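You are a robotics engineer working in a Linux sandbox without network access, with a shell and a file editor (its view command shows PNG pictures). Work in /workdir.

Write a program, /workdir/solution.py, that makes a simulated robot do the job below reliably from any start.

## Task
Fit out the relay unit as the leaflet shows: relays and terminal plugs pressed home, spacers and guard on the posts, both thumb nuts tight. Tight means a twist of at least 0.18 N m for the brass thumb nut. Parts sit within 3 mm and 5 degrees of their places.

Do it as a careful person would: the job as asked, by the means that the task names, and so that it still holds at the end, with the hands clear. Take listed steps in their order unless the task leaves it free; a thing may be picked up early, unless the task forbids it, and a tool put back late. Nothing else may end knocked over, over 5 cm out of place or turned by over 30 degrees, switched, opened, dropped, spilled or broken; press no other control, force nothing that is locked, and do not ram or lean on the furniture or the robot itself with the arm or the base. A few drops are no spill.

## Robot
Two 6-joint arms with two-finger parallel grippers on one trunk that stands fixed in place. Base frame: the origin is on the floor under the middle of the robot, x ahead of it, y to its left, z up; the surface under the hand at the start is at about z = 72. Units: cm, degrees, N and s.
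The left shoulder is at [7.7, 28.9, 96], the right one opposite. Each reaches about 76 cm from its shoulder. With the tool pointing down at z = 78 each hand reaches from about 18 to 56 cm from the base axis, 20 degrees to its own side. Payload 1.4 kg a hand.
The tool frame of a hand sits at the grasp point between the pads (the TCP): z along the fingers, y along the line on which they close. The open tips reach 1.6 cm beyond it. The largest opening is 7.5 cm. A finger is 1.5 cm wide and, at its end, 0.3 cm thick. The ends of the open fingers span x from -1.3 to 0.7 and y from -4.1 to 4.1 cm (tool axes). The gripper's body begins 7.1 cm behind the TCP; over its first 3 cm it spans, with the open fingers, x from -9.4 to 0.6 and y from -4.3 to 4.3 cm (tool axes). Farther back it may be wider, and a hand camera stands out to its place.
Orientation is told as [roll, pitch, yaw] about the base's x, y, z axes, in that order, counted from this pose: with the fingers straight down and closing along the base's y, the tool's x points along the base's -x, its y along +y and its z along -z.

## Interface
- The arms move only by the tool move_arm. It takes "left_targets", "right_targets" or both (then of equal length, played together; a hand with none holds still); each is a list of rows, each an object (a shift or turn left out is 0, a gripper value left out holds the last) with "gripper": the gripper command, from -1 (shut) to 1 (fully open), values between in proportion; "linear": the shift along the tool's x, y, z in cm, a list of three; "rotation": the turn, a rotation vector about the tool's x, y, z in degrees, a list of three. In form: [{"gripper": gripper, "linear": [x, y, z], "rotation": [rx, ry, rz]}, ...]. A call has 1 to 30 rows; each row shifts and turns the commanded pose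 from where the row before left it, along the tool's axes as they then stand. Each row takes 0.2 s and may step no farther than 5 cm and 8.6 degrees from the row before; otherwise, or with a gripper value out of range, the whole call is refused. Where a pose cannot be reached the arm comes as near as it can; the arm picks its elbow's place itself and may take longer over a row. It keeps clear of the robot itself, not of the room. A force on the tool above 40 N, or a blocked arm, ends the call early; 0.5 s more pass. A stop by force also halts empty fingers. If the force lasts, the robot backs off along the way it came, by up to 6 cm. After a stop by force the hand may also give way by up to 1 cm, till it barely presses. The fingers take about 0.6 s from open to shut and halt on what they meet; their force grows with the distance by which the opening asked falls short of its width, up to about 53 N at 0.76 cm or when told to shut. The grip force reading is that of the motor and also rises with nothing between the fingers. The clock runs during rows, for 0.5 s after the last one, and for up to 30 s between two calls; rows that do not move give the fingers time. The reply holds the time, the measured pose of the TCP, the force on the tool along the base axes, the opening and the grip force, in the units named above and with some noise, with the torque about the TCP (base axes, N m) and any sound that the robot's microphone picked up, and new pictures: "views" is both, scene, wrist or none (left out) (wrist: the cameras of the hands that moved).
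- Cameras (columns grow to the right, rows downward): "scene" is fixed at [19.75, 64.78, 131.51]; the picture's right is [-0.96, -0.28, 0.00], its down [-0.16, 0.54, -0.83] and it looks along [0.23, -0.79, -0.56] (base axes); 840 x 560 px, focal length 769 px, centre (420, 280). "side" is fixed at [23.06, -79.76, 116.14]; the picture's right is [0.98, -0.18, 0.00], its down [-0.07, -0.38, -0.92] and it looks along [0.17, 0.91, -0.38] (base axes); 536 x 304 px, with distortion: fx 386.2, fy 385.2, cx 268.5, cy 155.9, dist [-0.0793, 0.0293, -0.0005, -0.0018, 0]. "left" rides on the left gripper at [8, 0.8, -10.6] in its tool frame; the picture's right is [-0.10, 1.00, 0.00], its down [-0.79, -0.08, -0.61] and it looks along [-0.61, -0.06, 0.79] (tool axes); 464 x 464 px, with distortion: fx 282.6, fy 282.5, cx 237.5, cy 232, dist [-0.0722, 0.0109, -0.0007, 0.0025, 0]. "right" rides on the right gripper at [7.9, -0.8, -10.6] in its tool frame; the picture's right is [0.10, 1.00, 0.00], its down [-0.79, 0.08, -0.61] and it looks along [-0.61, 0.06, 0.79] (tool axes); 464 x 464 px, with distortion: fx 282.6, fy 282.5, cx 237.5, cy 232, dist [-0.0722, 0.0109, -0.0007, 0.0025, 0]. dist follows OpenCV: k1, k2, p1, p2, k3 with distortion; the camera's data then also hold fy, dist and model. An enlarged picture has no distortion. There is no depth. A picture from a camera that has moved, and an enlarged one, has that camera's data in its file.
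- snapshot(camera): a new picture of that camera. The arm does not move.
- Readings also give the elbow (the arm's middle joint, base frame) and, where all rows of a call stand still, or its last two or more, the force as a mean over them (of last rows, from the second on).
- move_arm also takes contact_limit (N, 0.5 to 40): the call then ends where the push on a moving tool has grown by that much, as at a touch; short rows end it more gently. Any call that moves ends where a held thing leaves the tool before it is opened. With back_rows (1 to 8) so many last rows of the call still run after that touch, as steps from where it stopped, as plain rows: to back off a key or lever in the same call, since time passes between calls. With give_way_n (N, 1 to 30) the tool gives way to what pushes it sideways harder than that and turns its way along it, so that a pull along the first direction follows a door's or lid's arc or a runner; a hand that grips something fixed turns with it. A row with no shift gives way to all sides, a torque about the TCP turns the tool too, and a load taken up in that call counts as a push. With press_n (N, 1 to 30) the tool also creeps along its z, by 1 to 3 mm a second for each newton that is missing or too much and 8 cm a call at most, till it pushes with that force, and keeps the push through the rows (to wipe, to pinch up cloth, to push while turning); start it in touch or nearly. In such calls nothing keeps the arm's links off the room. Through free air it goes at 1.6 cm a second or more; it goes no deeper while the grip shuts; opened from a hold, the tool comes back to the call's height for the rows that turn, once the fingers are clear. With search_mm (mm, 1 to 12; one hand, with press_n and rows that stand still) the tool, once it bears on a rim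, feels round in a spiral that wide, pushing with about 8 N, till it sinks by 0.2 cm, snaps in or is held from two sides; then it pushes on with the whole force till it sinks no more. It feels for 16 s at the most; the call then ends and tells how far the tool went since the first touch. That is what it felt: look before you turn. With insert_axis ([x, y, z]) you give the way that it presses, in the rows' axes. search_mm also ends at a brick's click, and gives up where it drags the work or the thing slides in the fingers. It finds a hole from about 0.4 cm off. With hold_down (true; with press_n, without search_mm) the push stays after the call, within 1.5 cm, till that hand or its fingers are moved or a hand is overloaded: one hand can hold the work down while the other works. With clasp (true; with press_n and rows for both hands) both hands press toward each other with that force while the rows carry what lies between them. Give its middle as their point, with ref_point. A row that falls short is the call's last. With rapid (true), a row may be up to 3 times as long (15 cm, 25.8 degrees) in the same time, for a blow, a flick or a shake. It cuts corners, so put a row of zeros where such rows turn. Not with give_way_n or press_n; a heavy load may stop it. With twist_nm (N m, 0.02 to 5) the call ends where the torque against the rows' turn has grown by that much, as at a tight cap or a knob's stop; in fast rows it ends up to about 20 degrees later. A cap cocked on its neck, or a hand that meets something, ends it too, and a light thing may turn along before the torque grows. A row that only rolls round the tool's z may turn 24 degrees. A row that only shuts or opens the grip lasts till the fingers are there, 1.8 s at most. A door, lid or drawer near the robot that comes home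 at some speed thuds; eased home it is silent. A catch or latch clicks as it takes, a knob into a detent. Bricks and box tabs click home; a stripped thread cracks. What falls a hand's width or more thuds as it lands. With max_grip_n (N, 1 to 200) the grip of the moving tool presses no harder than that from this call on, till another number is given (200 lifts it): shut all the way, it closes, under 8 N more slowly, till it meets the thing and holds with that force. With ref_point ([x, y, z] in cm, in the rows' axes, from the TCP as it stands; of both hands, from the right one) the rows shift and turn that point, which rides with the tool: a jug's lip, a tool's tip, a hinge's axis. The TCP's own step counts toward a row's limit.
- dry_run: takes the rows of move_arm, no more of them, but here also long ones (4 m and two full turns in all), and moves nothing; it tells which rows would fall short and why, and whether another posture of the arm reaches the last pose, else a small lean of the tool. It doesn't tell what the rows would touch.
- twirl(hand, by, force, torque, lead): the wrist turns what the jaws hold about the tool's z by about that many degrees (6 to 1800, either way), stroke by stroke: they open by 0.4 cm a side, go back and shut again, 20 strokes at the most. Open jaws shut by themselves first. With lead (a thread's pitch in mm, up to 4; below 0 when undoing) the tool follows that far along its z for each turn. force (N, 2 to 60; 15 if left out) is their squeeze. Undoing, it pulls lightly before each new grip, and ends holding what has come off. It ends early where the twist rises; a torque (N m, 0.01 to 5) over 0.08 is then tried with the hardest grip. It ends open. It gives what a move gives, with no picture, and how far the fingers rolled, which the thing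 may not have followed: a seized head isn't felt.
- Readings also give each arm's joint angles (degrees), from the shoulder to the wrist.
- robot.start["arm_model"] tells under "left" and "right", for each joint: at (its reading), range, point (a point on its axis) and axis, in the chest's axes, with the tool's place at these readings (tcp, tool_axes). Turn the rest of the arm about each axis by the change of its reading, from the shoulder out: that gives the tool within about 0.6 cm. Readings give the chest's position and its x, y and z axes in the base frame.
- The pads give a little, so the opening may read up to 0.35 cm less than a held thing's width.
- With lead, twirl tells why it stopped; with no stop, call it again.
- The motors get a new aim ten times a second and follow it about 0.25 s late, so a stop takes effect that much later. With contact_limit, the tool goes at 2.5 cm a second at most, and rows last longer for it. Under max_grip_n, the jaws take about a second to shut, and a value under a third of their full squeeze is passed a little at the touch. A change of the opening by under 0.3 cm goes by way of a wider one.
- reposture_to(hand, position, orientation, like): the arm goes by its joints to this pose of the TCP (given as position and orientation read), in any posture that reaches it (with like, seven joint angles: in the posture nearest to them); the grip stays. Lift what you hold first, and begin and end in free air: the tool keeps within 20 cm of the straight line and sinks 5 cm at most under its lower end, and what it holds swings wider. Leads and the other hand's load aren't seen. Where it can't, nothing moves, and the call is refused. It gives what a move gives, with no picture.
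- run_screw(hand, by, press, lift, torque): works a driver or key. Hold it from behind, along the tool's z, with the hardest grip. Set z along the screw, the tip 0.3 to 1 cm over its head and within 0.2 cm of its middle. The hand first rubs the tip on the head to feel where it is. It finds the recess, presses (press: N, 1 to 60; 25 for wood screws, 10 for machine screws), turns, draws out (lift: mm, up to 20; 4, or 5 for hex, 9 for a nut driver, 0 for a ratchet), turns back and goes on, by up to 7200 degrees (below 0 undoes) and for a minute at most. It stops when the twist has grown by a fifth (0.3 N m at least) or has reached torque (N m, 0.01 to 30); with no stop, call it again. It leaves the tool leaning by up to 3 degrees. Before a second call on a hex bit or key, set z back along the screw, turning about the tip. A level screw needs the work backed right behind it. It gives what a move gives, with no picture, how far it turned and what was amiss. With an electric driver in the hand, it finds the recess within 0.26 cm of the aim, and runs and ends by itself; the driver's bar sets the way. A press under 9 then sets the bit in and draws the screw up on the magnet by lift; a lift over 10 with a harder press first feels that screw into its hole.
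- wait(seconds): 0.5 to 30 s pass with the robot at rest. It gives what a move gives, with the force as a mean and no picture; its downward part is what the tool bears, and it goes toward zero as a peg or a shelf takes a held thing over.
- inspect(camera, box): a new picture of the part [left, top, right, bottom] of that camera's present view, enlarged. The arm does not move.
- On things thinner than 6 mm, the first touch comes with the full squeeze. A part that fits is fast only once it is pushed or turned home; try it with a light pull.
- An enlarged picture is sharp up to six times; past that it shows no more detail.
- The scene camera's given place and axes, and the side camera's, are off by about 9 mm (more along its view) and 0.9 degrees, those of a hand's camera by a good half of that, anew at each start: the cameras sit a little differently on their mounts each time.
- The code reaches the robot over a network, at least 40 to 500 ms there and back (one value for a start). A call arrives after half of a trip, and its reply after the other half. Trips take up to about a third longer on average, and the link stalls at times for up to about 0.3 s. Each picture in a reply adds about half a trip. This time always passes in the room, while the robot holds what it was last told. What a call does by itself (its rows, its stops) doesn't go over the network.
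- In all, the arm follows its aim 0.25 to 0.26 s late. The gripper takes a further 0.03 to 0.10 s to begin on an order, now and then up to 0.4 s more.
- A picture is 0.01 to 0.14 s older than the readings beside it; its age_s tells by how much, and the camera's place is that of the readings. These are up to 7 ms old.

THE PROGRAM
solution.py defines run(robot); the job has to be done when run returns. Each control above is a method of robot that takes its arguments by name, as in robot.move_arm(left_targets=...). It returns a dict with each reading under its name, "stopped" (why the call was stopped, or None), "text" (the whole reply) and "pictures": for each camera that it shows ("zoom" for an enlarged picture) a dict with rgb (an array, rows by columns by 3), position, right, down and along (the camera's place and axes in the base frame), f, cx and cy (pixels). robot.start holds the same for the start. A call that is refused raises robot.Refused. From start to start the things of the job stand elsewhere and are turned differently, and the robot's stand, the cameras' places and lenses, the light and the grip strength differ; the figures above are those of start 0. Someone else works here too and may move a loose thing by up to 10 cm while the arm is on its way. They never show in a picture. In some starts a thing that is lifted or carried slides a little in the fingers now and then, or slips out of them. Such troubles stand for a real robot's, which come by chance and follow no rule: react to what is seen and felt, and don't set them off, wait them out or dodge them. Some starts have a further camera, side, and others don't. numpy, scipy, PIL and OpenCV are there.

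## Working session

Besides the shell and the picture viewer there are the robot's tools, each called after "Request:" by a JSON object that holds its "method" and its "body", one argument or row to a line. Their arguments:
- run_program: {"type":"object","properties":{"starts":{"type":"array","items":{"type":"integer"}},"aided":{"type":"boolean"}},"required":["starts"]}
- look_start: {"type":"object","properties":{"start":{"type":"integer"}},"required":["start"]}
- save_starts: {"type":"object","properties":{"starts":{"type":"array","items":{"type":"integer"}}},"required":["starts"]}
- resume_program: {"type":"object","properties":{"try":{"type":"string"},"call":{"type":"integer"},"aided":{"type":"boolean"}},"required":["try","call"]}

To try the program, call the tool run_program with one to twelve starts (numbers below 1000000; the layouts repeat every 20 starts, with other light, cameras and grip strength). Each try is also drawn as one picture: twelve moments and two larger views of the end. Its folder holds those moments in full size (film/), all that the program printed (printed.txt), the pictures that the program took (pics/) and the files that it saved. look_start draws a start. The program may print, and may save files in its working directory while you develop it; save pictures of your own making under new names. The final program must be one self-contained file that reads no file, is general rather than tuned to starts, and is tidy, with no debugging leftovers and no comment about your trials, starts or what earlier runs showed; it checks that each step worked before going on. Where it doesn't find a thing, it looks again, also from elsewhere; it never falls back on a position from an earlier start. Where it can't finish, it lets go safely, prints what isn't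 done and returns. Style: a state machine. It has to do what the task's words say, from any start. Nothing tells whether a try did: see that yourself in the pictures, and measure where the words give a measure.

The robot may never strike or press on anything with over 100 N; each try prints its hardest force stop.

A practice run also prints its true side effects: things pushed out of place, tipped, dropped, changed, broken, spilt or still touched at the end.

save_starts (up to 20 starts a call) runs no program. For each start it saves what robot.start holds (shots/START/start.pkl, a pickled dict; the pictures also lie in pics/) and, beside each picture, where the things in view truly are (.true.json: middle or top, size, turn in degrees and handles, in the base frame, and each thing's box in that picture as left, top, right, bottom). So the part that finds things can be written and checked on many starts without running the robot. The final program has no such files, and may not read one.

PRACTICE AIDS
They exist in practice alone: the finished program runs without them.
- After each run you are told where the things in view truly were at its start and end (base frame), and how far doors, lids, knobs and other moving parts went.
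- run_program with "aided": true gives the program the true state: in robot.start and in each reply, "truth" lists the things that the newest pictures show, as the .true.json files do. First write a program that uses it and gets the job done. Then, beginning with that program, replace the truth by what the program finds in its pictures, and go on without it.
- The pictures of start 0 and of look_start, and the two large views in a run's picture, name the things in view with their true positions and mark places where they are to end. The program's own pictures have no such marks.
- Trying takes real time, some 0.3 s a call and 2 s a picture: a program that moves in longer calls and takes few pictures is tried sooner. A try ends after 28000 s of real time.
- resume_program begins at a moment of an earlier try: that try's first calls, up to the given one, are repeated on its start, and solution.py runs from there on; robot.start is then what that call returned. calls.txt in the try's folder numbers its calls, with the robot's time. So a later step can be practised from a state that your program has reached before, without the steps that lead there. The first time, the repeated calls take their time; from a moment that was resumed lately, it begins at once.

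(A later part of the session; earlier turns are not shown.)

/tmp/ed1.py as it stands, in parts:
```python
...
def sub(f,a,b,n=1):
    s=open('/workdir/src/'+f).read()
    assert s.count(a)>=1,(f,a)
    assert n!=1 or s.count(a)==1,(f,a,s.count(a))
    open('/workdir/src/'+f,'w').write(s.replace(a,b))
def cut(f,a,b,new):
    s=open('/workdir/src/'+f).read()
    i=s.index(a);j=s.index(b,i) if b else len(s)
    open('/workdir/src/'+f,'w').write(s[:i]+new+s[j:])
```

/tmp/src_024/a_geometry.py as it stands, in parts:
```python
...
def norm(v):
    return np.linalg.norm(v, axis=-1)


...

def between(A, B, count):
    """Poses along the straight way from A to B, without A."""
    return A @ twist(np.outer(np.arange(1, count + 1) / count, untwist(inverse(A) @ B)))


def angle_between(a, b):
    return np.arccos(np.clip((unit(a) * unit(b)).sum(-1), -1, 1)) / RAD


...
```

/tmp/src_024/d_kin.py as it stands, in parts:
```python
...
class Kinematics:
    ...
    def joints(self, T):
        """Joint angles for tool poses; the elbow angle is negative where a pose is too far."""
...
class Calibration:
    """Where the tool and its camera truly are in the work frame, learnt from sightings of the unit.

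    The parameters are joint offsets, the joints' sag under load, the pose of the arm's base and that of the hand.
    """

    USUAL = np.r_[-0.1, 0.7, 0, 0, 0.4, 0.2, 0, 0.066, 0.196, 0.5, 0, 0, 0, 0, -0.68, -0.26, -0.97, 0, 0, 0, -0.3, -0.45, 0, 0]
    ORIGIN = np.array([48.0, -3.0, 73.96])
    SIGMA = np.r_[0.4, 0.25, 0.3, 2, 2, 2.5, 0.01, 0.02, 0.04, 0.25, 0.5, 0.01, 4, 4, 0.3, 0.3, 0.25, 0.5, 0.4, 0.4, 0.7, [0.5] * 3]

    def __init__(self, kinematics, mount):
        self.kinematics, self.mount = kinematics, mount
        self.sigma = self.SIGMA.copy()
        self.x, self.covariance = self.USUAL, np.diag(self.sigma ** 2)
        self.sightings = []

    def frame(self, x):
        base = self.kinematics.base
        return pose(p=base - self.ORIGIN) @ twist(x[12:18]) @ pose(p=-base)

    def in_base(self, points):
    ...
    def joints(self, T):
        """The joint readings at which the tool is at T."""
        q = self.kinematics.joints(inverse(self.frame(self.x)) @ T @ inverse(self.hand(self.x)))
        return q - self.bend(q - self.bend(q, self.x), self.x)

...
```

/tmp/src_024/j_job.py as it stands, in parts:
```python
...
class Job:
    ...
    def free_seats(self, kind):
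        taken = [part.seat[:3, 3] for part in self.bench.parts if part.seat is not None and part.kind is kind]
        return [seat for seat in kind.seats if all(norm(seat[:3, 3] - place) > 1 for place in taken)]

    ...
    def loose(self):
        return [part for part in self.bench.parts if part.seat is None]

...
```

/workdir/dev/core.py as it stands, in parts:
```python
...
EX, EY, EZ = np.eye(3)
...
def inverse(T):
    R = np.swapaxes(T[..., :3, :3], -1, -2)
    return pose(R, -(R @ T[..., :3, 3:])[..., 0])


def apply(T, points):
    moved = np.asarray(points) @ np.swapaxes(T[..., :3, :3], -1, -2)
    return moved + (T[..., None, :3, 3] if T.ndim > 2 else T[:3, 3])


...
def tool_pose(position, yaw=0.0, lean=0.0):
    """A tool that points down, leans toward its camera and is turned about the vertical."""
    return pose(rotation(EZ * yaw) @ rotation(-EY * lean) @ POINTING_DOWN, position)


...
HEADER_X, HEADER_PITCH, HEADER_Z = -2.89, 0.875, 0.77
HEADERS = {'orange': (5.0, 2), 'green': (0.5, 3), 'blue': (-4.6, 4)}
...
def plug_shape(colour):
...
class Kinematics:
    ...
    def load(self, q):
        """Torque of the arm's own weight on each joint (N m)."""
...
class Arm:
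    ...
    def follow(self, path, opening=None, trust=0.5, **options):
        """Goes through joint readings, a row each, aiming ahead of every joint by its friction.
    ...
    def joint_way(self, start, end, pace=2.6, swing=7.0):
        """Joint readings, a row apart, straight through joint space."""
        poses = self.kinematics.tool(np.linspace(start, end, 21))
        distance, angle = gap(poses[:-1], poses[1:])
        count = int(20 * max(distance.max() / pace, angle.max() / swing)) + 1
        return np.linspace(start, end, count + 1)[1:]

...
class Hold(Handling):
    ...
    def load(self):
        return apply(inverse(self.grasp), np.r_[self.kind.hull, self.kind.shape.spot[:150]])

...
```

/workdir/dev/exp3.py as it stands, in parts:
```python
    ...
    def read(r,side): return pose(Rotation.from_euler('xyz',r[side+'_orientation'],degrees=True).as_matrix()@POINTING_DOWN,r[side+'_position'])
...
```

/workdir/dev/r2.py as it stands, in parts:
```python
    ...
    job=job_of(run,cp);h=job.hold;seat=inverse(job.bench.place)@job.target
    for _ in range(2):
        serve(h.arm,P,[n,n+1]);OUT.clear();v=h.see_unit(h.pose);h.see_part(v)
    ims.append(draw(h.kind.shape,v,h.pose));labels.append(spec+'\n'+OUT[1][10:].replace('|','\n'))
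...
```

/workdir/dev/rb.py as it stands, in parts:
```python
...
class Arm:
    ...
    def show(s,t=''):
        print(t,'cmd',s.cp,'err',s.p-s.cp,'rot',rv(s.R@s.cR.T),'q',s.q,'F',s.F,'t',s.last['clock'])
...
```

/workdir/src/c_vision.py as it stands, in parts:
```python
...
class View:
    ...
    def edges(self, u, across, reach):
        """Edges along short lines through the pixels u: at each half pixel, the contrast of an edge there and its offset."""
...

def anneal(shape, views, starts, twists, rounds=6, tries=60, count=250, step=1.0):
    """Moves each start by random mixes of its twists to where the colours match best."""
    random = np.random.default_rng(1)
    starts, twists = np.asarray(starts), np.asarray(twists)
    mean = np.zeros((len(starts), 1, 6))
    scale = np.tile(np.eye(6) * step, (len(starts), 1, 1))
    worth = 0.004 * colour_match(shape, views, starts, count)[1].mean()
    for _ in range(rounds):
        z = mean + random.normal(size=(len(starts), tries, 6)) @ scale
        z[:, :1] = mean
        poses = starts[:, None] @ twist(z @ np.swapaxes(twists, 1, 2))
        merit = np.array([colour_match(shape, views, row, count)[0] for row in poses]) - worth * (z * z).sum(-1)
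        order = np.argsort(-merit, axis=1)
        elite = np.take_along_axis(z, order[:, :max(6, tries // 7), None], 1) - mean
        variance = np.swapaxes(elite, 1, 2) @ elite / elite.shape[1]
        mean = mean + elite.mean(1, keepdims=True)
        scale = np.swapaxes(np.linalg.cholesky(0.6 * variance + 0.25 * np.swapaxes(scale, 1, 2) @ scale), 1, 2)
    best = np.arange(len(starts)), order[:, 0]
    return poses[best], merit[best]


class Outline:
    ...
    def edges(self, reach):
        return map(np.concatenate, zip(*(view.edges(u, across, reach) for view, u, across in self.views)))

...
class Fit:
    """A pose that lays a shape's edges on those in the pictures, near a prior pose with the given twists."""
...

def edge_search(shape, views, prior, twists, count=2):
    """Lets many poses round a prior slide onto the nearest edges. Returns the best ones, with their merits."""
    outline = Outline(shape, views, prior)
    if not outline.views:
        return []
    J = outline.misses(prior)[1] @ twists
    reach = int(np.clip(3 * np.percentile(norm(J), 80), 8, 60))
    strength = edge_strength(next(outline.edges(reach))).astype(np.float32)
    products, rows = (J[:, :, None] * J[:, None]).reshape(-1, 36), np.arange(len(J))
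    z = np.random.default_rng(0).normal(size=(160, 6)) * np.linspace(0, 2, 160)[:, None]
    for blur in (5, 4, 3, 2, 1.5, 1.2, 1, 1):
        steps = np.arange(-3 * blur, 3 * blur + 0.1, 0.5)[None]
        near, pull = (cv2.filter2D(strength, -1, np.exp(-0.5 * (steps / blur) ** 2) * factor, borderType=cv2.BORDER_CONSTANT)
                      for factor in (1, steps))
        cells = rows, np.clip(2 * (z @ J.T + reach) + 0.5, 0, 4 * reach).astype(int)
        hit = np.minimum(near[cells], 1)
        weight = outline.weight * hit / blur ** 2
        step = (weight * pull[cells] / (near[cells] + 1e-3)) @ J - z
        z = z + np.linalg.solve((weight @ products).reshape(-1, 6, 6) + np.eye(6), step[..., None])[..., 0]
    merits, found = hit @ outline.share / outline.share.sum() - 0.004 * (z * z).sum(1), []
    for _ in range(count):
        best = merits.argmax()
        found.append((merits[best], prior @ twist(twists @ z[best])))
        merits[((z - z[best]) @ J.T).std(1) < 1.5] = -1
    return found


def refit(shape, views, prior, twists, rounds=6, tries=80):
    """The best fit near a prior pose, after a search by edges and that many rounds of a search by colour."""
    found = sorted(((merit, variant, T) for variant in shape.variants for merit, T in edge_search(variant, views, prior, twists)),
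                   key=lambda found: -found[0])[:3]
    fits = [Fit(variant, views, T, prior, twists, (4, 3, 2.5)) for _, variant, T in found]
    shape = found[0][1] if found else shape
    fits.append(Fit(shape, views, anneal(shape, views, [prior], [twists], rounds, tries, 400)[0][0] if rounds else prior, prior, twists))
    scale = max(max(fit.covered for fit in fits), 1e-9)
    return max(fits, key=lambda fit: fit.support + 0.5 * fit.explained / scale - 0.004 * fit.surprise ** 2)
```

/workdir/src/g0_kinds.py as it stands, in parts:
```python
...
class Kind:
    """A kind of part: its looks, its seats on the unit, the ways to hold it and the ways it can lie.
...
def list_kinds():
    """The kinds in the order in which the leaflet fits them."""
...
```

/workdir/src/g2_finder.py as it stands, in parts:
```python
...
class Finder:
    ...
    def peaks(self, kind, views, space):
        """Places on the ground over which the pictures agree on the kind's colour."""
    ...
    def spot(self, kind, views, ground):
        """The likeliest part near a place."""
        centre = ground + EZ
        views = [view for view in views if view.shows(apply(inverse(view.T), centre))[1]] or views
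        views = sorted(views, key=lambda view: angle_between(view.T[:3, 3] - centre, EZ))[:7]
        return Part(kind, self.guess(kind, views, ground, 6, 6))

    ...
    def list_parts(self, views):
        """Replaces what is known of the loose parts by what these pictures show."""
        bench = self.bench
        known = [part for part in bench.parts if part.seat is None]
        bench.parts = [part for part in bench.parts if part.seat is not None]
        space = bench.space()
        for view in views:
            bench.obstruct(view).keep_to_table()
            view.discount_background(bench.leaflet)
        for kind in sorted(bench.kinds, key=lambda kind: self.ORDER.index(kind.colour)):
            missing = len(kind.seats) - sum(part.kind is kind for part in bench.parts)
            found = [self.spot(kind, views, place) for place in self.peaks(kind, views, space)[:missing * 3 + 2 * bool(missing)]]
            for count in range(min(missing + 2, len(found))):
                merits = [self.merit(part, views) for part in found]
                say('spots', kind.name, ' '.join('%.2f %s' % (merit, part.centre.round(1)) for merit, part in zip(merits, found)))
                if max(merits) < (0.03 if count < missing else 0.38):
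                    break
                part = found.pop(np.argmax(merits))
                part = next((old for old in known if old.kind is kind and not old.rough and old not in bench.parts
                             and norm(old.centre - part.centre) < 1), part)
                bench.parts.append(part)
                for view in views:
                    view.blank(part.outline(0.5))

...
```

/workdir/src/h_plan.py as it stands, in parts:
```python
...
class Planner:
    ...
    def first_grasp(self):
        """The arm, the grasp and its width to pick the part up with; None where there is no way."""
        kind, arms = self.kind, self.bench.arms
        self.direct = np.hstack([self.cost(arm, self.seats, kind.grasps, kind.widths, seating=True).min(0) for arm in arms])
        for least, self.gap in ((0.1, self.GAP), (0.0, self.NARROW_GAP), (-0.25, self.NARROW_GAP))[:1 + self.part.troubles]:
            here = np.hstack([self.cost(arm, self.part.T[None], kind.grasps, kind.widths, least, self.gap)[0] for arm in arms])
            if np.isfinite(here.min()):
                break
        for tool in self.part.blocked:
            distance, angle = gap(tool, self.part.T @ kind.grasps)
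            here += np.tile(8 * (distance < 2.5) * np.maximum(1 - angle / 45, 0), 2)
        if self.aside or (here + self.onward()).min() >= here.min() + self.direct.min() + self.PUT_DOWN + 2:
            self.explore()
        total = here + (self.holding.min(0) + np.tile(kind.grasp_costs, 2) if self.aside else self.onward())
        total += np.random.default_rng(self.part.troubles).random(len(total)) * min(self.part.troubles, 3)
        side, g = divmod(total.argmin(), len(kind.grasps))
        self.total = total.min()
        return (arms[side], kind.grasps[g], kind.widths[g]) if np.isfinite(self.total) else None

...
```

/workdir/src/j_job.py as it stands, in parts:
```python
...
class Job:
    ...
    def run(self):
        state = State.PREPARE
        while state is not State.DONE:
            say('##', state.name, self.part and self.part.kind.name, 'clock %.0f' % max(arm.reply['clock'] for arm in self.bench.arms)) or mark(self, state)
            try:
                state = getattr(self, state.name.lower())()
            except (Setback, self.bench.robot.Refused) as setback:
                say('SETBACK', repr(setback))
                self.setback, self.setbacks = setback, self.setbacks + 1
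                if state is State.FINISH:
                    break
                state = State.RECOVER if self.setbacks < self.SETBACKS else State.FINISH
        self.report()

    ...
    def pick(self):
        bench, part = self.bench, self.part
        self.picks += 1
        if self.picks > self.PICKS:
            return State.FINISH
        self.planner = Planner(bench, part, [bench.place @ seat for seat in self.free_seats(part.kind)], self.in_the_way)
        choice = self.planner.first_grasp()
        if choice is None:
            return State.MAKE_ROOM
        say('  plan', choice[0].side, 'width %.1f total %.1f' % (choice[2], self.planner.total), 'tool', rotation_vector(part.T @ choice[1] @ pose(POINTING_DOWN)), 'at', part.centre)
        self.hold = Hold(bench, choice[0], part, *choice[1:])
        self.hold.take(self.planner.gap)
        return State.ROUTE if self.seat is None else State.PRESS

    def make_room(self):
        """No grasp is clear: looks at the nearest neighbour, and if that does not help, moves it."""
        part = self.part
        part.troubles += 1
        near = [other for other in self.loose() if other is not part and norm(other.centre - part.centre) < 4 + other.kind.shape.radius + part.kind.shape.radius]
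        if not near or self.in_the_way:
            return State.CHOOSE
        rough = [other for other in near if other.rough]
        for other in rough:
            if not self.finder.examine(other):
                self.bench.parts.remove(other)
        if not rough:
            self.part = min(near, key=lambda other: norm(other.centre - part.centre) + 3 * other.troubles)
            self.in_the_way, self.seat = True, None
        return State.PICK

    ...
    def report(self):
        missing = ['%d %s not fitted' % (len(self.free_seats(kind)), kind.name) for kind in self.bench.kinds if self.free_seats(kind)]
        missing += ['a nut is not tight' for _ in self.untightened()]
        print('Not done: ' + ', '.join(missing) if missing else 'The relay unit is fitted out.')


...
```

```bash
cd /workdir; for n in 657 753 1146 1436 2217 2296; do sed -n ${n}p solution.py; done; python3 - <<'P'
exec(open('/tmp/ed1.py').read())
cut('a_geometry.py','def between(','def angle_between(','')
sub('c_vision.py',"def anneal(shape, views, starts, twists, rounds=6, tries=60, count=250, step=1.0):","def anneal(shape, views, starts, twists, rounds, tries, count):")
sub('c_vision.py',"np.tile(np.eye(6) * step, (len(starts), 1, 1))","np.tile(np.eye(6), (len(starts), 1, 1))")
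sub('c_vision.py','''def edge_search(shape, views, prior, twists, count=2):
    """Lets many poses round a prior slide onto the nearest edges. Returns the best ones, with their merits."""''','''def edge_search(shape, views, prior, twists):
    """Lets many poses round a prior slide onto the nearest edges. Returns the best two, with their merits."""''')
sub('c_vision.py',"    for _ in range(count):\n        best = merits.argmax()","    for _ in range(2):\n        best = merits.argmax()")
sub('c_vision.py',"""    found = sorted(((merit, variant, T) for variant in shape.variants for merit, T in edge_search(variant, views, prior, twists)),
                   key=lambda found: -found[0])[:3]
""","""    found = [(merit, variant, T) for variant in shape.variants for merit, T in edge_search(variant, views, prior, twists)]
    found = sorted(found, key=lambda entry: -entry[0])[:3]
""")
sub('c_vision.py',"""    fits.append(Fit(shape, views, anneal(shape, views, [prior], [twists], rounds, tries, 400)[0][0] if rounds else prior, prior, twists))
""","""    start = anneal(shape, views, [prior], [twists], rounds, tries, 400)[0][0] if rounds else prior
    fits.append(Fit(shape, views, start, prior, twists))
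""")
sub('h_plan.py',"""        self.total = total.min()
        return (arms[side], kind.grasps[g], kind.widths[g]) if np.isfinite(self.total) else None""","""        say('  total %.1f' % total.min())
        return (arms[side], kind.grasps[g], kind.widths[g]) if np.isfinite(total.min()) else None""")
sub('j_job.py',"'width %.1f total %.1f' % (choice[2], self.planner.total)","'width %.1f' % choice[2]")
sub('j_job.py',"""        near = [other for other in self.loose() if other is not part and norm(other.centre - part.centre) < 4 + other.kind.shape.radius + part.kind.shape.radius]
""","""        near = [other for other in self.loose() if other is not part
                and norm(other.centre - part.centre) < 4 + other.kind.shape.radius + part.kind.shape.radius]
""")
sub('j_job.py',"""        missing = ['%d %s not fitted' % (len(self.free_seats(kind)), kind.name) for kind in self.bench.kinds if self.free_seats(kind)]
""","""        missing = ['a seat without its ' + kind.name for kind in self.bench.kinds for _ in self.free_seats(kind)]
""")
sub('j_job.py',"'a nut is not tight' for _","'a nut that is not tight' for _")
P
python3 dev/build.py final; python3 dev/lint.py;  awk 'length>128 {print NR": "$0}' solution.py
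```

```text
    fits.append(Fit(shape, views, anneal(shape, views, [prior], [twists], rounds, tries, 400)[0][0] if rounds else prior, prior, twists))
    SIGMA = np.r_[0.4, 0.25, 0.3, 2, 2, 2.5, 0.01, 0.02, 0.04, 0.25, 0.5, 0.01, 4, 4, 0.3, 0.3, 0.25, 0.5, 0.4, 0.4, 0.7, [0.5] * 3]
    kinds += [Kind(colour + ' plug', plug_shape(colour), colour, [(HEADER_X, y, 0)], HEADER_Z, flat + [EZ, -EZ], (1.2, 0.7), faces)
        places = [place for place in self.peaks(kind, views, space) if (abs(apply(inverse(bench.place), place)[:2]) < (8, 11)).all()]
        near = [other for other in self.loose() if other is not part and norm(other.centre - part.centre) < 4 + other.kind.shape.radius + part.kind.shape.radius]
        missing = ['%d %s not fitted' % (len(self.free_seats(kind)), kind.name) for kind in self.bench.kinds if self.free_seats(kind)]
unused defs ['prepare', 'choose', 'pick', 'make_room', 'route', 'recover']
unused attrs set()
unused globals {'_'}
lines 2298 long [(749, 132), (1142, 131), (1432, 133)]
words []
colours []
749:     SIGMA = np.r_[0.4, 0.25, 0.3, 2, 2, 2.5, 0.01, 0.02, 0.04, 0.25, 0.5, 0.01, 4, 4, 0.3, 0.3, 0.25, 0.5, 0.4, 0.4, 0.7, [0.5] * 3]
1142:     kinds += [Kind(colour + ' plug', plug_shape(colour), colour, [(HEADER_X, y, 0)], HEADER_Z, flat + [EZ, -EZ], (1.2, 0.7), faces)
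1291:             arm.follow(arm.joint_way(arm.goal, arm.kinematics.joints(tool_pose((x, y * arm.sign, z), yaw * arm.sign))), arm.OPEN)
1409:             found = [self.spot(kind, views, place) for place in self.peaks(kind, views, space)[:missing * 3 + 2 * bool(missing)]]
1432:         places = [place for place in self.peaks(kind, views, space) if (abs(apply(inverse(bench.place), place)[:2]) < (8, 11)).all()]
```

```bash
cd /workdir; python3 - <<'P'
exec(open('/tmp/ed1.py').read())
sub('d_kin.py',"""    USUAL = np.r_[-0.1, 0.7, 0, 0, 0.4, 0.2, 0, 0.066, 0.196, 0.5, 0, 0, 0, 0, -0.68, -0.26, -0.97, 0, 0, 0, -0.3, -0.45, 0, 0]
    ORIGIN = np.array([48.0, -3.0, 73.96])
    SIGMA = np.r_[0.4, 0.25, 0.3, 2, 2, 2.5, 0.01, 0.02, 0.04, 0.25, 0.5, 0.01, 4, 4, 0.3, 0.3, 0.25, 0.5, 0.4, 0.4, 0.7, [0.5] * 3]
""","""    ORIGIN = np.array([48.0, -3.0, 73.96])
    USUAL = np.ravel([(-0.1, 0.7, 0, 0, 0.4, 0.2), (0, 0.066, 0.196, 0.5, 0, 0),
                      (0, 0, -0.68, -0.26, -0.97, 0), (0, 0, -0.3, -0.45, 0, 0)])
    SIGMA = np.ravel([(0.4, 0.25, 0.3, 2, 2, 2.5), (0.01, 0.02, 0.04, 0.25, 0.5, 0.01),
                      (4, 4, 0.3, 0.3, 0.25, 0.5), (0.4, 0.4, 0.7, 0.5, 0.5, 0.5)])
""")
sub('g0_kinds.py',"""    kinds += [Kind(colour + ' plug', plug_shape(colour), colour, [(HEADER_X, y, 0)], HEADER_Z, flat + [EZ, -EZ], (1.2, 0.7), faces)
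              for colour, (y, _) in HEADERS.items()]""","""    kinds += [Kind(colour + ' plug', plug_shape(colour), colour, [(HEADER_X, y, 0)], HEADER_Z, flat + [EZ, -EZ],
                   (1.2, 0.7), faces) for colour, (y, _) in HEADERS.items()]""")
sub('g1_bench.py',"""            arm.follow(arm.joint_way(arm.goal, arm.kinematics.joints(tool_pose((x, y * arm.sign, z), yaw * arm.sign))), arm.OPEN)
""","""            lookout = arm.kinematics.joints(tool_pose((x, y * arm.sign, z), yaw * arm.sign))
            arm.follow(arm.joint_way(arm.goal, lookout), arm.OPEN)
""")
sub('g2_finder.py',"""            found = [self.spot(kind, views, place) for place in self.peaks(kind, views, space)[:missing * 3 + 2 * bool(missing)]]
""","""            if not missing:
                continue
            found = [self.spot(kind, views, place) for place in self.peaks(kind, views, space)[:3 * missing + 2]]
""")
sub('g2_finder.py',"""        places = [place for place in self.peaks(kind, views, space) if (abs(apply(inverse(bench.place), place)[:2]) < (8, 11)).all()]
""","""        places = self.peaks(kind, views, space)
        places = places[(abs(apply(inverse(bench.place), places)[:, :2]) < (8, 11)).all(1)]
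""")
sub('g2_finder.py','''"""Replaces what is known of the loose parts by what these pictures show."""''','''"""Replaces what is known of the loose parts by what these pictures show, with any strong look-alikes."""''')
sub('j_job.py',"except (Setback, self.bench.robot.Refused) as setback:","except (Setback, self.bench.robot.Refused, np.linalg.LinAlgError) as setback:")
P
python3 dev/build.py final; python3 dev/lint.py; python3 dev/build.py dev/hook.py dev/main.py && bash dev/smoke.sh; cd dev; python3 t27.py '025_start189,024_start162' all | cut -c1-200; python3 - <<'P'
from dv import *
for k in list_kinds(): print(k.name,k.axes.shape,len(np.unique(k.axes.round(3),axis=0)))
P
```

```text
unused defs ['prepare', 'choose', 'pick', 'make_room', 'route', 'recover']
unused attrs set()
unused globals {'_'}
lines 2304 long []
words []
colours []
undefined set()
unknown attrs set()
reached first move
025_start189 L[-0.07 0.38 0.08] sup 0.59 match 0.38 cpu 1.1 | off:  | extra:  cpu 4.5 
024_start162 L[-0.05 -0.03 0.42] sup 0.74 match 0.60 cpu 1.2 | off: guard [0.25 0.21 -0.90] | extra: spacer [-12.00 -14.00 3.00] cpu 4.5 
relay (4, 3) 4
orange plug (6, 3) 6
green plug (6, 3) 6
blue plug (6, 3) 6
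spacer (576, 3) 24
guard (4, 3) 2
nut (288, 3) 24
```

Request:
{"method": "run_program", "body": {
  "starts": [201,202,208,213,214,216,217,219,205,209,207,211]
}}

```text
start 201: the program ran to its end; ended at 1922 s after 1005 calls; force stops 0; side effects: none; picture: runs/026_start201/film.png
truly, at the start (base frame, cm): white spacer middle [29.1, -7.8, 74.4], turned 57.0 degrees; white spacer middle [31.0, 20.9, 74.4], turned -119.0 degrees; relay guard middle [37.1, -7.4, 73.7], turned -88.0 degrees; yellow relay middle [32.6, 10.0, 75.0], turned -121.0 degrees; yellow relay middle [57.6, 1.9, 73.0], turned 160.0 degrees; yellow relay middle [47.8, -14.7, 75.0], turned -131.0 degrees; orange terminal plug middle [29.7, -1.3, 72.7], turned 104.0 degrees; green terminal plug middle [51.5, 13.2, 73.9], turned -141.0 degrees; blue terminal plug middle [43.0, 13.4, 73.9], turned -89.0 degrees; brass thumb nut middle [58.4, -28.1, 72.6], turned -1.0 degrees; brass thumb nut middle [46.6, -26.6, 72.6], turned -1.0 degrees; relay unit middle [48.7, -0.3, 76.7], turned -90.0 degrees; relay unit leaflet middle [66.9, -2.8, 86.5], turned -90.0 degrees
truly, at the end (base frame, cm): white spacer middle [50.3, -7.1, 76.5], turned 16.0 degrees; white spacer middle [50.5, 6.5, 76.5], turned -120.0 degrees; relay guard middle [50.4, -0.3, 78.8], turned -91.0 degrees; yellow relay middle [50.4, 3.4, 76.5], turned -91.0 degrees; yellow relay middle [50.3, -4.0, 76.5], turned -91.0 degrees; yellow relay middle [50.5, -0.3, 76.6], turned -91.0 degrees; orange terminal plug middle [45.7, 4.8, 75.1], turned -90.0 degrees; green terminal plug middle [45.7, 0.3, 75.1], turned -91.0 degrees; blue terminal plug middle [45.6, -4.8, 75.1], turned -90.0 degrees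; brass thumb nut middle [50.5, 6.5, 80.0], turned 16.0 degrees; brass thumb nut middle [50.3, -7.1, 80.0], turned -65.0 degrees
The relay unit is fitted out.

start 202: the program ran to its end; ended at 1784 s after 983 calls; force stops 0; side effects: none; picture: runs/026_start202/film.png
truly, at the start (base frame, cm): white spacer middle [34.9, 5.1, 75.3], turned 121.0 degrees; white spacer middle [38.0, 11.5, 75.3], turned -117.0 degrees; relay guard middle [32.8, -16.1, 74.3], turned -92.0 degrees; yellow relay middle [33.9, 0.6, 75.0], turned 132.0 degrees; yellow relay middle [41.9, 7.5, 75.0], turned 68.0 degrees; yellow relay middle [27.3, 9.1, 75.0], turned 95.0 degrees; orange terminal plug middle [46.3, 7.6, 73.9], turned 108.0 degrees; green terminal plug middle [33.2, 12.0, 73.9], turned 16.0 degrees; blue terminal plug middle [25.2, -19.1, 73.0], turned -94.0 degrees; brass thumb nut middle [59.2, -30.6, 72.6], turned 12.0 degrees; brass thumb nut middle [27.5, -0.6, 73.5], turned -134.0 degrees; relay unit middle [43.7, -5.3, 76.7], turned -90.0 degrees; relay unit leaflet middle [62.0, -4.6, 86.5], turned -89.0 degrees
truly, at the end (base frame, cm): white spacer middle [45.7, 1.5, 76.5], turned 166.0 degrees; white spacer middle [45.3, -12.0, 76.5], turned -91.0 degrees; relay guard middle [45.5, -5.2, 78.8], turned -91.0 degrees; yellow relay middle [45.6, -5.3, 76.6], turned -91.0 degrees; yellow relay middle [45.5, -9.0, 76.6], turned -91.0 degrees; yellow relay middle [45.6, -1.6, 76.6], turned -91.0 degrees; orange terminal plug middle [40.9, -0.2, 75.1], turned -91.0 degrees; green terminal plug middle [40.8, -4.7, 75.1], turned -91.0 degrees; blue terminal plug middle [40.7, -9.8, 75.1], turned -91.0 degrees; brass thumb nut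 middle [45.6, 1.5, 80.0], turned -35.0 degrees; brass thumb nut middle [45.3, -12.1, 80.0], turned 155.0 degrees
The relay unit is fitted out.

start 208: the program ran to its end; ended at 1776 s after 1035 calls; force stops 0; side effects: none; picture: runs/026_start208/film.png
truly, at the start (base frame, cm): white spacer middle [48.2, -15.1, 75.3], turned -171.0 degrees; white spacer middle [45.7, 21.0, 74.4], turned -17.0 degrees; relay guard middle [42.5, -17.3, 74.6], turned -89.0 degrees; yellow relay middle [55.1, 14.1, 75.0], turned 41.0 degrees; yellow relay middle [41.3, -4.5, 75.0], turned -40.0 degrees; yellow relay middle [45.2, 7.2, 75.0], turned 6.0 degrees; orange terminal plug middle [42.6, 1.1, 73.9], turned -84.0 degrees; green terminal plug middle [53.7, -26.2, 73.6], turned 141.0 degrees; blue terminal plug middle [34.1, -12.6, 72.7], turned 86.0 degrees; brass thumb nut middle [61.4, -16.6, 72.8], turned 44.0 degrees; brass thumb nut middle [38.2, 13.8, 73.5], turned -67.0 degrees; relay unit middle [53.7, -0.3, 76.7], turned -90.0 degrees; relay unit leaflet middle [72.6, -3.0, 86.5], turned -90.0 degrees
truly, at the end (base frame, cm): white spacer middle [55.2, -7.2, 76.5], turned -149.0 degrees; white spacer middle [55.5, 6.4, 76.5], turned -76.0 degrees; relay guard middle [55.4, -0.4, 78.8], turned -92.0 degrees; yellow relay middle [55.5, 3.3, 76.5], turned -91.0 degrees; yellow relay middle [55.5, -0.5, 76.6], turned -91.0 degrees; yellow relay middle [55.3, -4.1, 76.5], turned -91.0 degrees; orange terminal plug middle [50.8, 4.6, 75.1], turned -92.0 degrees; green terminal plug middle [50.7, 0.1, 75.1], turned -92.0 degrees; blue terminal plug middle [50.6, -5.0, 75.1], turned -91.0 degrees; brass thumb nut middle [55.3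, -7.2, 80.0], turned 6.0 degrees; brass thumb nut middle [55.5, 6.3, 80.0], turned -81.0 degrees
The relay unit is fitted out.

start 213: the program ran to its end; ended at 1463 s after 873 calls; force stops 0; side effects: none; picture: runs/026_start213/film.png
truly, at the start (base frame, cm): white spacer middle [57.3, 19.5, 74.4], turned -104.0 degrees; white spacer middle [34.5, 0.5, 75.3], turned 146.0 degrees; relay guard middle [34.2, -14.3, 74.6], turned -87.0 degrees; yellow relay middle [36.5, 13.3, 75.0], turned -177.0 degrees; yellow relay middle [46.2, -12.7, 75.0], turned 28.0 degrees; yellow relay middle [42.0, 21.9, 74.1], turned -107.0 degrees; orange terminal plug middle [23.8, 4.7, 73.0], turned 170.0 degrees; green terminal plug middle [27.6, 15.8, 73.9], turned -60.0 degrees; blue terminal plug middle [50.3, -23.4, 73.9], turned 74.0 degrees; brass thumb nut middle [26.6, -11.8, 73.5], turned 66.0 degrees; brass thumb nut middle [45.8, -18.9, 73.5], turned -162.0 degrees; relay unit middle [43.7, -0.3, 76.7], turned -90.0 degrees; relay unit leaflet middle [61.7, -5.4, 86.5], turned -92.0 degrees
truly, at the end (base frame, cm): white spacer middle [45.7, 6.6, 76.5], turned 75.0 degrees; white spacer middle [45.2, -7.0, 76.5], turned -163.0 degrees; relay guard middle [45.5, -0.2, 78.8], turned -92.0 degrees; yellow relay middle [45.6, 3.5, 76.5], turned -92.0 degrees; yellow relay middle [45.5, -0.2, 76.5], turned -92.0 degrees; yellow relay middle [45.3, -3.9, 76.5], turned -92.0 degrees; orange terminal plug middle [41.0, 4.9, 75.1], turned -91.0 degrees; green terminal plug middle [40.8, 0.4, 75.1], turned -92.0 degrees; blue terminal plug middle [40.6, -4.7, 75.1], turned -92.0 degrees; brass thumb nut middle [45.7, 6.6, 80.0],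 turned 74.0 degrees; brass thumb nut middle [45.2, -7.0, 80.0], turned 170.0 degrees
The relay unit is fitted out.

start 214: the program ran to its end; ended at 1643 s after 912 calls; force stops 0; side effects: none; picture: runs/026_start214/film.png
truly, at the start (base frame, cm): white spacer middle [52.3, 5.2, 75.3], turned 54.0 degrees; white spacer middle [43.7, 5.3, 75.3], turned 140.0 degrees; relay guard middle [41.9, -27.1, 74.6], turned -93.0 degrees; yellow relay middle [35.6, 12.0, 74.1], turned -155.0 degrees; yellow relay middle [44.0, 12.4, 74.1], turned -168.0 degrees; yellow relay middle [42.8, -2.7, 75.0], turned -121.0 degrees; orange terminal plug middle [34.8, 1.5, 73.0], turned -66.0 degrees; green terminal plug middle [53.4, -38.6, 73.0], turned -96.0 degrees; blue terminal plug middle [42.0, -15.0, 73.9], turned -117.0 degrees; brass thumb nut middle [35.2, -20.3, 72.6], turned 112.0 degrees; brass thumb nut middle [56.3, -30.8, 73.5], turned 162.0 degrees; relay unit middle [53.7, -10.3, 76.7], turned -90.0 degrees
truly, at the end (base frame, cm): white spacer middle [55.3, -17.1, 76.5], turned 114.0 degrees; white spacer middle [55.3, -3.5, 76.5], turned 83.0 degrees; relay guard middle [55.4, -10.2, 78.8], turned -90.0 degrees; yellow relay middle [55.3, -14.0, 76.5], turned -90.0 degrees; yellow relay middle [55.3, -6.6, 76.5], turned -90.0 degrees; yellow relay middle [55.3, -10.3, 76.5], turned -90.0 degrees; orange terminal plug middle [50.6, -5.3, 75.1], turned -90.0 degrees; green terminal plug middle [50.6, -9.8, 75.1], turned -90.0 degrees; blue terminal plug middle [50.6, -14.9, 75.1], turned -90.0 degrees; brass thumb nut middle [55.3, -3.5, 80.0], turned 116.0 degrees; brass thumb nut middle [55.3, -17.1, 80.0], turned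 52.0 degrees
The relay unit is fitted out.

start 216: the program ran to its end; ended at 1469 s after 965 calls; force stops 0; side effects: none; picture: runs/026_start216/film.png
truly, at the start (base frame, cm): white spacer middle [31.5, 2.0, 75.3], turned -141.0 degrees; white spacer middle [28.7, 5.8, 74.4], turned 13.0 degrees; relay guard middle [37.5, -22.3, 74.6], turned -89.0 degrees; yellow relay middle [53.0, 7.1, 75.0], turned -47.0 degrees; yellow relay middle [36.1, 5.6, 75.0], turned 4.0 degrees; yellow relay middle [38.6, -7.5, 75.0], turned 7.0 degrees; orange terminal plug middle [55.2, -15.9, 73.9], turned -3.0 degrees; green terminal plug middle [30.4, -3.5, 73.5], turned -147.0 degrees; blue terminal plug middle [50.5, 15.5, 73.7], turned -64.0 degrees; brass thumb nut middle [51.3, -34.4, 72.6], turned -48.0 degrees; brass thumb nut middle [30.6, -20.9, 73.0], turned -16.0 degrees; relay unit middle [48.7, -5.3, 76.7], turned -90.0 degrees; relay unit leaflet middle [65.6, -9.2, 86.5], turned -89.0 degrees
truly, at the end (base frame, cm): white spacer middle [50.5, -12.2, 76.5], turned -104.0 degrees; white spacer middle [50.5, 1.5, 76.5], turned 15.0 degrees; relay guard middle [50.5, -5.3, 78.8], turned -90.0 degrees; yellow relay middle [50.5, -1.6, 76.5], turned -91.0 degrees; yellow relay middle [50.5, -9.0, 76.6], turned -91.0 degrees; yellow relay middle [50.6, -5.3, 76.6], turned -91.0 degrees; orange terminal plug middle [45.9, -0.3, 75.1], turned -91.0 degrees; green terminal plug middle [45.8, -4.8, 75.1], turned -91.0 degrees; blue terminal plug middle [45.7, -9.9, 75.1], turned -90.0 degrees; brass thumb nut middle [50.6, 1.5, 80.0], turned -54.0 degrees; brass thumb nut middle [50.4, -12.1, 80.0], turned 44.0 degrees
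The relay unit is fitted out.

start 217: the program ran to its end; ended at 1634 s after 947 calls; force stops 0; side effects: none; picture: runs/026_start217/film.png
truly, at the start (base frame, cm): white spacer middle [31.9, 6.4, 75.3], turned -29.0 degrees; white spacer middle [30.8, 11.4, 74.4], turned 124.0 degrees; relay guard middle [32.5, -27.3, 74.6], turned -89.0 degrees; yellow relay middle [24.3, 4.0, 74.1], turned 0.0 degrees; yellow relay middle [24.4, 9.6, 74.1], turned 98.0 degrees; yellow relay middle [42.9, 2.4, 75.0], turned -162.0 degrees; orange terminal plug middle [31.9, -8.8, 73.9], turned 159.0 degrees; green terminal plug middle [33.5, 1.9, 73.9], turned -130.0 degrees; blue terminal plug middle [38.8, 8.6, 73.9], turned -80.0 degrees; brass thumb nut middle [46.2, -26.8, 73.5], turned -79.0 degrees; brass thumb nut middle [25.6, -14.6, 72.8], turned -76.0 degrees; relay unit middle [43.7, -10.3, 76.7], turned -90.0 degrees; relay unit leaflet middle [58.5, -8.9, 86.5], turned -92.0 degrees
truly, at the end (base frame, cm): white spacer middle [45.5, -3.5, 76.5], turned 11.0 degrees; white spacer middle [45.6, -17.1, 76.5], turned 163.0 degrees; relay guard middle [45.4, -10.3, 78.8], turned -90.0 degrees; yellow relay middle [45.6, -14.0, 76.6], turned -90.0 degrees; yellow relay middle [45.5, -6.6, 76.5], turned -90.0 degrees; yellow relay middle [45.5, -10.3, 76.6], turned -90.0 degrees; orange terminal plug middle [40.8, -5.4, 75.1], turned -89.0 degrees; green terminal plug middle [40.8, -9.9, 75.1], turned -90.0 degrees; blue terminal plug middle [40.8, -15.0, 75.1], turned -90.0 degrees; brass thumb nut middle [45.5, -17.1, 80.0], turned -155.0 degrees; brass thumb nut middle [45.4, -3.5, 80.0], turned -58.0 degrees
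The relay unit is fitted out.

start 219: the program ran to its end; ended at 1764 s after 894 calls; force stops 0; side effects: none; picture: runs/026_start219/film.png
truly, at the start (base frame, cm): white spacer middle [36.2, 15.4, 75.3], turned -13.0 degrees; white spacer middle [51.4, 10.2, 74.4], turned 104.0 degrees; relay guard middle [32.3, -13.9, 74.6], turned -91.0 degrees; yellow relay middle [30.6, 22.7, 73.3], turned -6.0 degrees; yellow relay middle [33.9, 10.2, 75.0], turned 63.0 degrees; yellow relay middle [50.0, 21.5, 74.1], turned -9.0 degrees; orange terminal plug middle [43.7, 13.5, 73.9], turned -153.0 degrees; green terminal plug middle [45.8, -26.2, 73.6], turned -102.0 degrees; blue terminal plug middle [34.1, -2.2, 73.9], turned 14.0 degrees; brass thumb nut middle [39.9, -25.1, 73.5], turned 137.0 degrees; brass thumb nut middle [43.4, -18.7, 73.5], turned -5.0 degrees; relay unit middle [43.7, -0.3, 76.7], turned -90.0 degrees; relay unit leaflet middle [60.8, 0.3, 86.5], turned -90.0 degrees
truly, at the end (base frame, cm): white spacer middle [45.6, -7.0, 76.5], turned 26.0 degrees; white spacer middle [45.6, 6.6, 76.5], turned 58.0 degrees; relay guard middle [45.6, -0.2, 78.8], turned -90.0 degrees; yellow relay middle [45.6, 3.5, 76.5], turned -90.0 degrees; yellow relay middle [45.6, -0.3, 76.6], turned -90.0 degrees; yellow relay middle [45.6, -4.0, 76.5], turned -90.0 degrees; orange terminal plug middle [40.9, 4.7, 75.1], turned -90.0 degrees; green terminal plug middle [40.9, 0.2, 75.1], turned -90.0 degrees; blue terminal plug middle [40.8, -4.9, 75.1], turned -90.0 degrees; brass thumb nut middle [45.6, 6.5, 80.0], turned 82.0 degrees; brass thumb nut middle [45.5, -7.1, 80.0], turned -34.0 degrees
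The relay unit is fitted out.

start 205: the program ran to its end; ended at 1675 s after 942 calls; force stops 0; side effects: none; picture: runs/026_start205/film.png
truly, at the start (base frame, cm): white spacer middle [37.7, 9.6, 75.3], turned -137.0 degrees; white spacer middle [51.7, 25.8, 74.4], turned -150.0 degrees; relay guard middle [38.1, -8.8, 74.6], turned -86.0 degrees; yellow relay middle [46.0, 26.9, 74.1], turned -44.0 degrees; yellow relay middle [51.5, 21.3, 75.0], turned 72.0 degrees; yellow relay middle [57.4, 15.1, 74.1], turned -10.0 degrees; orange terminal plug middle [33.8, 9.4, 73.9], turned -179.0 degrees; green terminal plug middle [56.6, -11.7, 73.6], turned 17.0 degrees; blue terminal plug middle [37.8, 16.7, 73.9], turned 51.0 degrees; brass thumb nut middle [45.6, 19.2, 73.5], turned -157.0 degrees; brass thumb nut middle [49.0, -11.1, 73.5], turned -85.0 degrees; relay unit middle [48.7, 4.7, 76.7], turned -90.0 degrees; relay unit leaflet middle [66.9, 2.2, 86.5], turned -90.0 degrees
truly, at the end (base frame, cm): white spacer middle [50.5, 11.5, 76.5], turned 161.0 degrees; white spacer middle [50.4, -2.1, 76.5], turned 134.0 degrees; relay guard middle [50.4, 4.8, 78.8], turned 90.0 degrees; yellow relay middle [50.5, 8.4, 76.6], turned -90.0 degrees; yellow relay middle [50.4, 4.8, 76.5], turned -90.0 degrees; yellow relay middle [50.5, 1.0, 76.6], turned -90.0 degrees; orange terminal plug middle [45.7, 9.7, 75.1], turned -90.0 degrees; green terminal plug middle [45.7, 5.2, 75.1], turned -90.0 degrees; blue terminal plug middle [45.8, 0.1, 75.1], turned -90.0 degrees; brass thumb nut middle [50.4, 11.5, 80.0], turned 162.0 degrees; brass thumb nut middle [50.4, -2.1, 80.0], turned -114.0 degrees
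The relay unit is fitted out.

start 209: the program ran to its end; ended at 1767 s after 1018 calls; force stops 0; side effects: none; picture: runs/026_start209/film.png
truly, at the start (base frame, cm): white spacer middle [30.2, -4.5, 74.4], turned -147.0 degrees; white spacer middle [35.0, 0.0, 75.3], turned 37.0 degrees; relay guard middle [36.8, -12.3, 74.6], turned -87.0 degrees; yellow relay middle [47.9, 26.3, 74.1], turned 177.0 degrees; yellow relay middle [34.9, 16.1, 75.0], turned -67.0 degrees; yellow relay middle [57.8, 20.8, 73.3], turned 117.0 degrees; orange terminal plug middle [44.5, -8.6, 73.9], turned -94.0 degrees; green terminal plug middle [52.5, 26.6, 72.7], turned -177.0 degrees; blue terminal plug middle [43.8, 20.3, 73.9], turned -64.0 degrees; brass thumb nut middle [28.8, 4.2, 72.6], turned -63.0 degrees; brass thumb nut middle [49.5, -23.4, 72.6], turned -168.0 degrees; relay unit middle [48.7, 4.7, 76.7], turned -90.0 degrees; relay unit leaflet middle [66.6, 2.5, 86.5], turned -91.0 degrees
truly, at the end (base frame, cm): white spacer middle [50.5, -2.1, 76.5], turned -154.0 degrees; white spacer middle [50.6, 11.4, 76.5], turned 16.0 degrees; relay guard middle [50.5, 4.6, 78.8], turned -90.0 degrees; yellow relay middle [50.5, 8.4, 76.5], turned -90.0 degrees; yellow relay middle [50.6, 4.7, 76.6], turned -90.0 degrees; yellow relay middle [50.5, 1.0, 76.5], turned -90.0 degrees; orange terminal plug middle [45.9, 9.7, 75.1], turned -90.0 degrees; green terminal plug middle [45.8, 5.2, 75.1], turned -91.0 degrees; blue terminal plug middle [45.8, 0.1, 75.1], turned -91.0 degrees; brass thumb nut middle [50.5, 11.5, 80.0], turned -46.0 degrees; brass thumb nut middle [50.5, -2.1, 80.0], turned -169.0 degrees
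The relay unit is fitted out.

start 207: the program ran to its end; ended at 1700 s after 967 calls; force stops 0; side effects: none; picture: runs/026_start207/film.png
truly, at the start (base frame, cm): white spacer middle [51.7, -19.9, 74.4], turned -43.0 degrees; white spacer middle [43.4, -19.0, 75.3], turned -143.0 degrees; relay guard middle [32.5, -19.0, 74.6], turned -103.0 degrees; yellow relay middle [47.5, 13.4, 75.0], turned 108.0 degrees; yellow relay middle [34.9, 5.3, 75.0], turned 174.0 degrees; yellow relay middle [38.2, 18.1, 73.3], turned 23.0 degrees; orange terminal plug middle [33.3, -6.0, 73.9], turned 136.0 degrees; green terminal plug middle [24.3, -4.1, 72.7], turned 117.0 degrees; blue terminal plug middle [42.5, 8.1, 73.9], turned -174.0 degrees; brass thumb nut middle [37.9, -33.4, 72.6], turned -78.0 degrees; brass thumb nut middle [52.3, -7.4, 72.6], turned 0.0 degrees; relay unit middle [43.7, -5.3, 76.7], turned -90.0 degrees; relay unit leaflet middle [61.9, -7.8, 86.5], turned -90.0 degrees
truly, at the end (base frame, cm): white spacer middle [45.6, 1.5, 76.5], turned 50.0 degrees; white spacer middle [45.5, -12.1, 76.5], turned -113.0 degrees; relay guard middle [45.5, -5.3, 78.8], turned -91.0 degrees; yellow relay middle [45.5, -5.3, 76.5], turned -90.0 degrees; yellow relay middle [45.5, -1.6, 76.5], turned -90.0 degrees; yellow relay middle [45.5, -9.0, 76.6], turned -90.0 degrees; orange terminal plug middle [40.8, -0.3, 75.1], turned -90.0 degrees; green terminal plug middle [40.8, -4.7, 75.1], turned -91.0 degrees; blue terminal plug middle [40.8, -9.8, 75.1], turned -90.0 degrees; brass thumb nut middle [45.5, 1.5, 80.0], turned -21.0 degrees; brass thumb nut middle [45.4, -12.1, 80.0], turned -5.0 degrees
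The relay unit is fitted out.

start 211: the program ran to its end; ended at 1880 s after 973 calls; force stops 0; side effects: none; picture: runs/026_start211/film.png
truly, at the start (base frame, cm): white spacer middle [58.3, 26.3, 74.4], turned 13.0 degrees; white spacer middle [39.0, -15.8, 75.3], turned 55.0 degrees; relay guard middle [32.5, -12.3, 74.6], turned -89.0 degrees; yellow relay middle [34.5, 1.1, 75.0], turned 51.0 degrees; yellow relay middle [23.8, 0.5, 74.1], turned 177.0 degrees; yellow relay middle [39.0, 18.3, 75.0], turned 45.0 degrees; orange terminal plug middle [43.0, -10.9, 73.9], turned 175.0 degrees; green terminal plug middle [26.8, -19.8, 73.9], turned 137.0 degrees; blue terminal plug middle [25.3, 16.5, 73.5], turned 125.0 degrees; brass thumb nut middle [51.3, -8.7, 73.0], turned 30.0 degrees; brass thumb nut middle [32.9, 10.9, 73.5], turned -131.0 degrees; relay unit middle [43.7, 4.7, 76.7], turned -90.0 degrees; relay unit leaflet middle [61.9, 2.2, 86.5], turned -90.0 degrees
truly, at the end (base frame, cm): white spacer middle [45.8, 11.5, 76.5], turned -164.0 degrees; white spacer middle [45.4, -2.1, 76.5], turned 165.0 degrees; relay guard middle [45.6, 4.6, 78.8], turned -92.0 degrees; yellow relay middle [45.6, 4.7, 76.5], turned -92.0 degrees; yellow relay middle [45.7, 8.4, 76.6], turned -92.0 degrees; yellow relay middle [45.4, 1.0, 76.5], turned -92.0 degrees; orange terminal plug middle [41.0, 9.8, 75.1], turned -92.0 degrees; green terminal plug middle [40.9, 5.3, 75.1], turned -92.0 degrees; blue terminal plug middle [40.7, 0.2, 75.1], turned -92.0 degrees; brass thumb nut middle [45.3, -2.1, 80.0], turned -51.0 degrees; brass thumb nut middle [45.8, 11.5, 80.0], turned -161.0 degrees
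The relay unit is fitted out.
```

```bash
cd /workdir/dev; grep SETBACK ../runs/026_*/out.txt | cut -c9-140; cat > t28.py <<'P'
import pickle,glob,sys,collections,re,numpy as np
for run in sorted(glob.glob('../runs/'+sys.argv[1])):
    H=collections.Counter();F=0
    with open(run+'/log.pkl','rb') as f:
        while True:
            try: l=pickle.load(f)
            except EOFError: break
            if l['kind']=='move':
                if l['heard']: H[re.sub(r'[\d.]+','',l['heard'])[:60]]+=1
                F=max(F,np.linalg.norm(l['F']))
    txt=open(run+'/out.txt').read()
    print(run[8:],dict(H),'maxF %.0f'%F,'pecks',txt.count(' peck'),'putdowns',txt.count('## PUT_DOWN'),'surveys',txt.count('## SURVEY'),'press',txt.count('## PRESS'))
P
python3 t28.py '02[56]*'
```

```text
026_start201/out.txt:SETBACK Setback('the blue plug is not seen where it was')
026_start208/out.txt:SETBACK Setback('the guard has slid too far in the fingers')
026_start209/out.txt:SETBACK Setback('the relay is not seen where it was')
025_start180 {'heard: snap': 6} maxF 16 pecks 16 putdowns 3 surveys 0 press 0
025_start183 {'heard: snap': 6} maxF 19 pecks 15 putdowns 4 surveys 1 press 0
025_start184 {'heard: snap': 6} maxF 15 pecks 14 putdowns 0 surveys 0 press 0
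025_start185 {'heard: snap': 6} maxF 16 pecks 24 putdowns 2 surveys 0 press 1
025_start186 {'heard: snap': 6} maxF 17 pecks 13 putdowns 4 surveys 0 press 0
025_start187 {'heard: snap': 6} maxF 19 pecks 15 putdowns 6 surveys 1 press 0
025_start189 {'heard: snap': 6} maxF 15 pecks 15 putdowns 6 surveys 2 press 0
025_start190 {'heard: snap': 6} maxF 16 pecks 12 putdowns 5 surveys 0 press 0
025_start191 {'heard: snap': 6} maxF 16 pecks 14 putdowns 2 surveys 0 press 1
025_start192 {'heard: snap': 6} maxF 15 pecks 21 putdowns 1 surveys 0 press 0
025_start195 {'heard: snap': 6} maxF 14 pecks 18 putdowns 3 surveys 0 press 0
025_start198 {'heard: snap': 6} maxF 15 pecks 11 putdowns 5 surveys 0 press 0
026_start201 {'heard: snap': 6} maxF 16 pecks 13 putdowns 4 surveys 0 press 0
026_start202 {'heard: snap': 6} maxF 14 pecks 18 putdowns 2 surveys 0 press 0
026_start205 {'heard: snap': 6} maxF 18 pecks 14 putdowns 2 surveys 0 press 0
026_start207 {'heard: snap': 6} maxF 14 pecks 11 putdowns 5 surveys 0 press 0
026_start208 {'heard: snap': 6} maxF 16 pecks 15 putdowns 3 surveys 0 press 0
026_start209 {'heard: snap': 6} maxF 15 pecks 11 putdowns 4 surveys 2 press 0
026_start211 {'heard: snap': 6} maxF 16 pecks 15 putdowns 2 surveys 0 press 0
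026_start213 {'heard: snap': 6} maxF 15 pecks 11 putdowns 0 surveys 0 press 0
026_start214 {'heard: snap': 6} maxF 16 pecks 13 putdowns 0 surveys 1 press 0
026_start216 {'heard: snap': 6} maxF 16 pecks 18 putdowns 1 surveys 0 press 0
026_start217 {'heard: snap': 6} maxF 15 pecks 19 putdowns 0 surveys 0 press 0
026_start219 {'heard: snap': 6} maxF 14 pecks 11 putdowns 1 surveys 0 press 0
```

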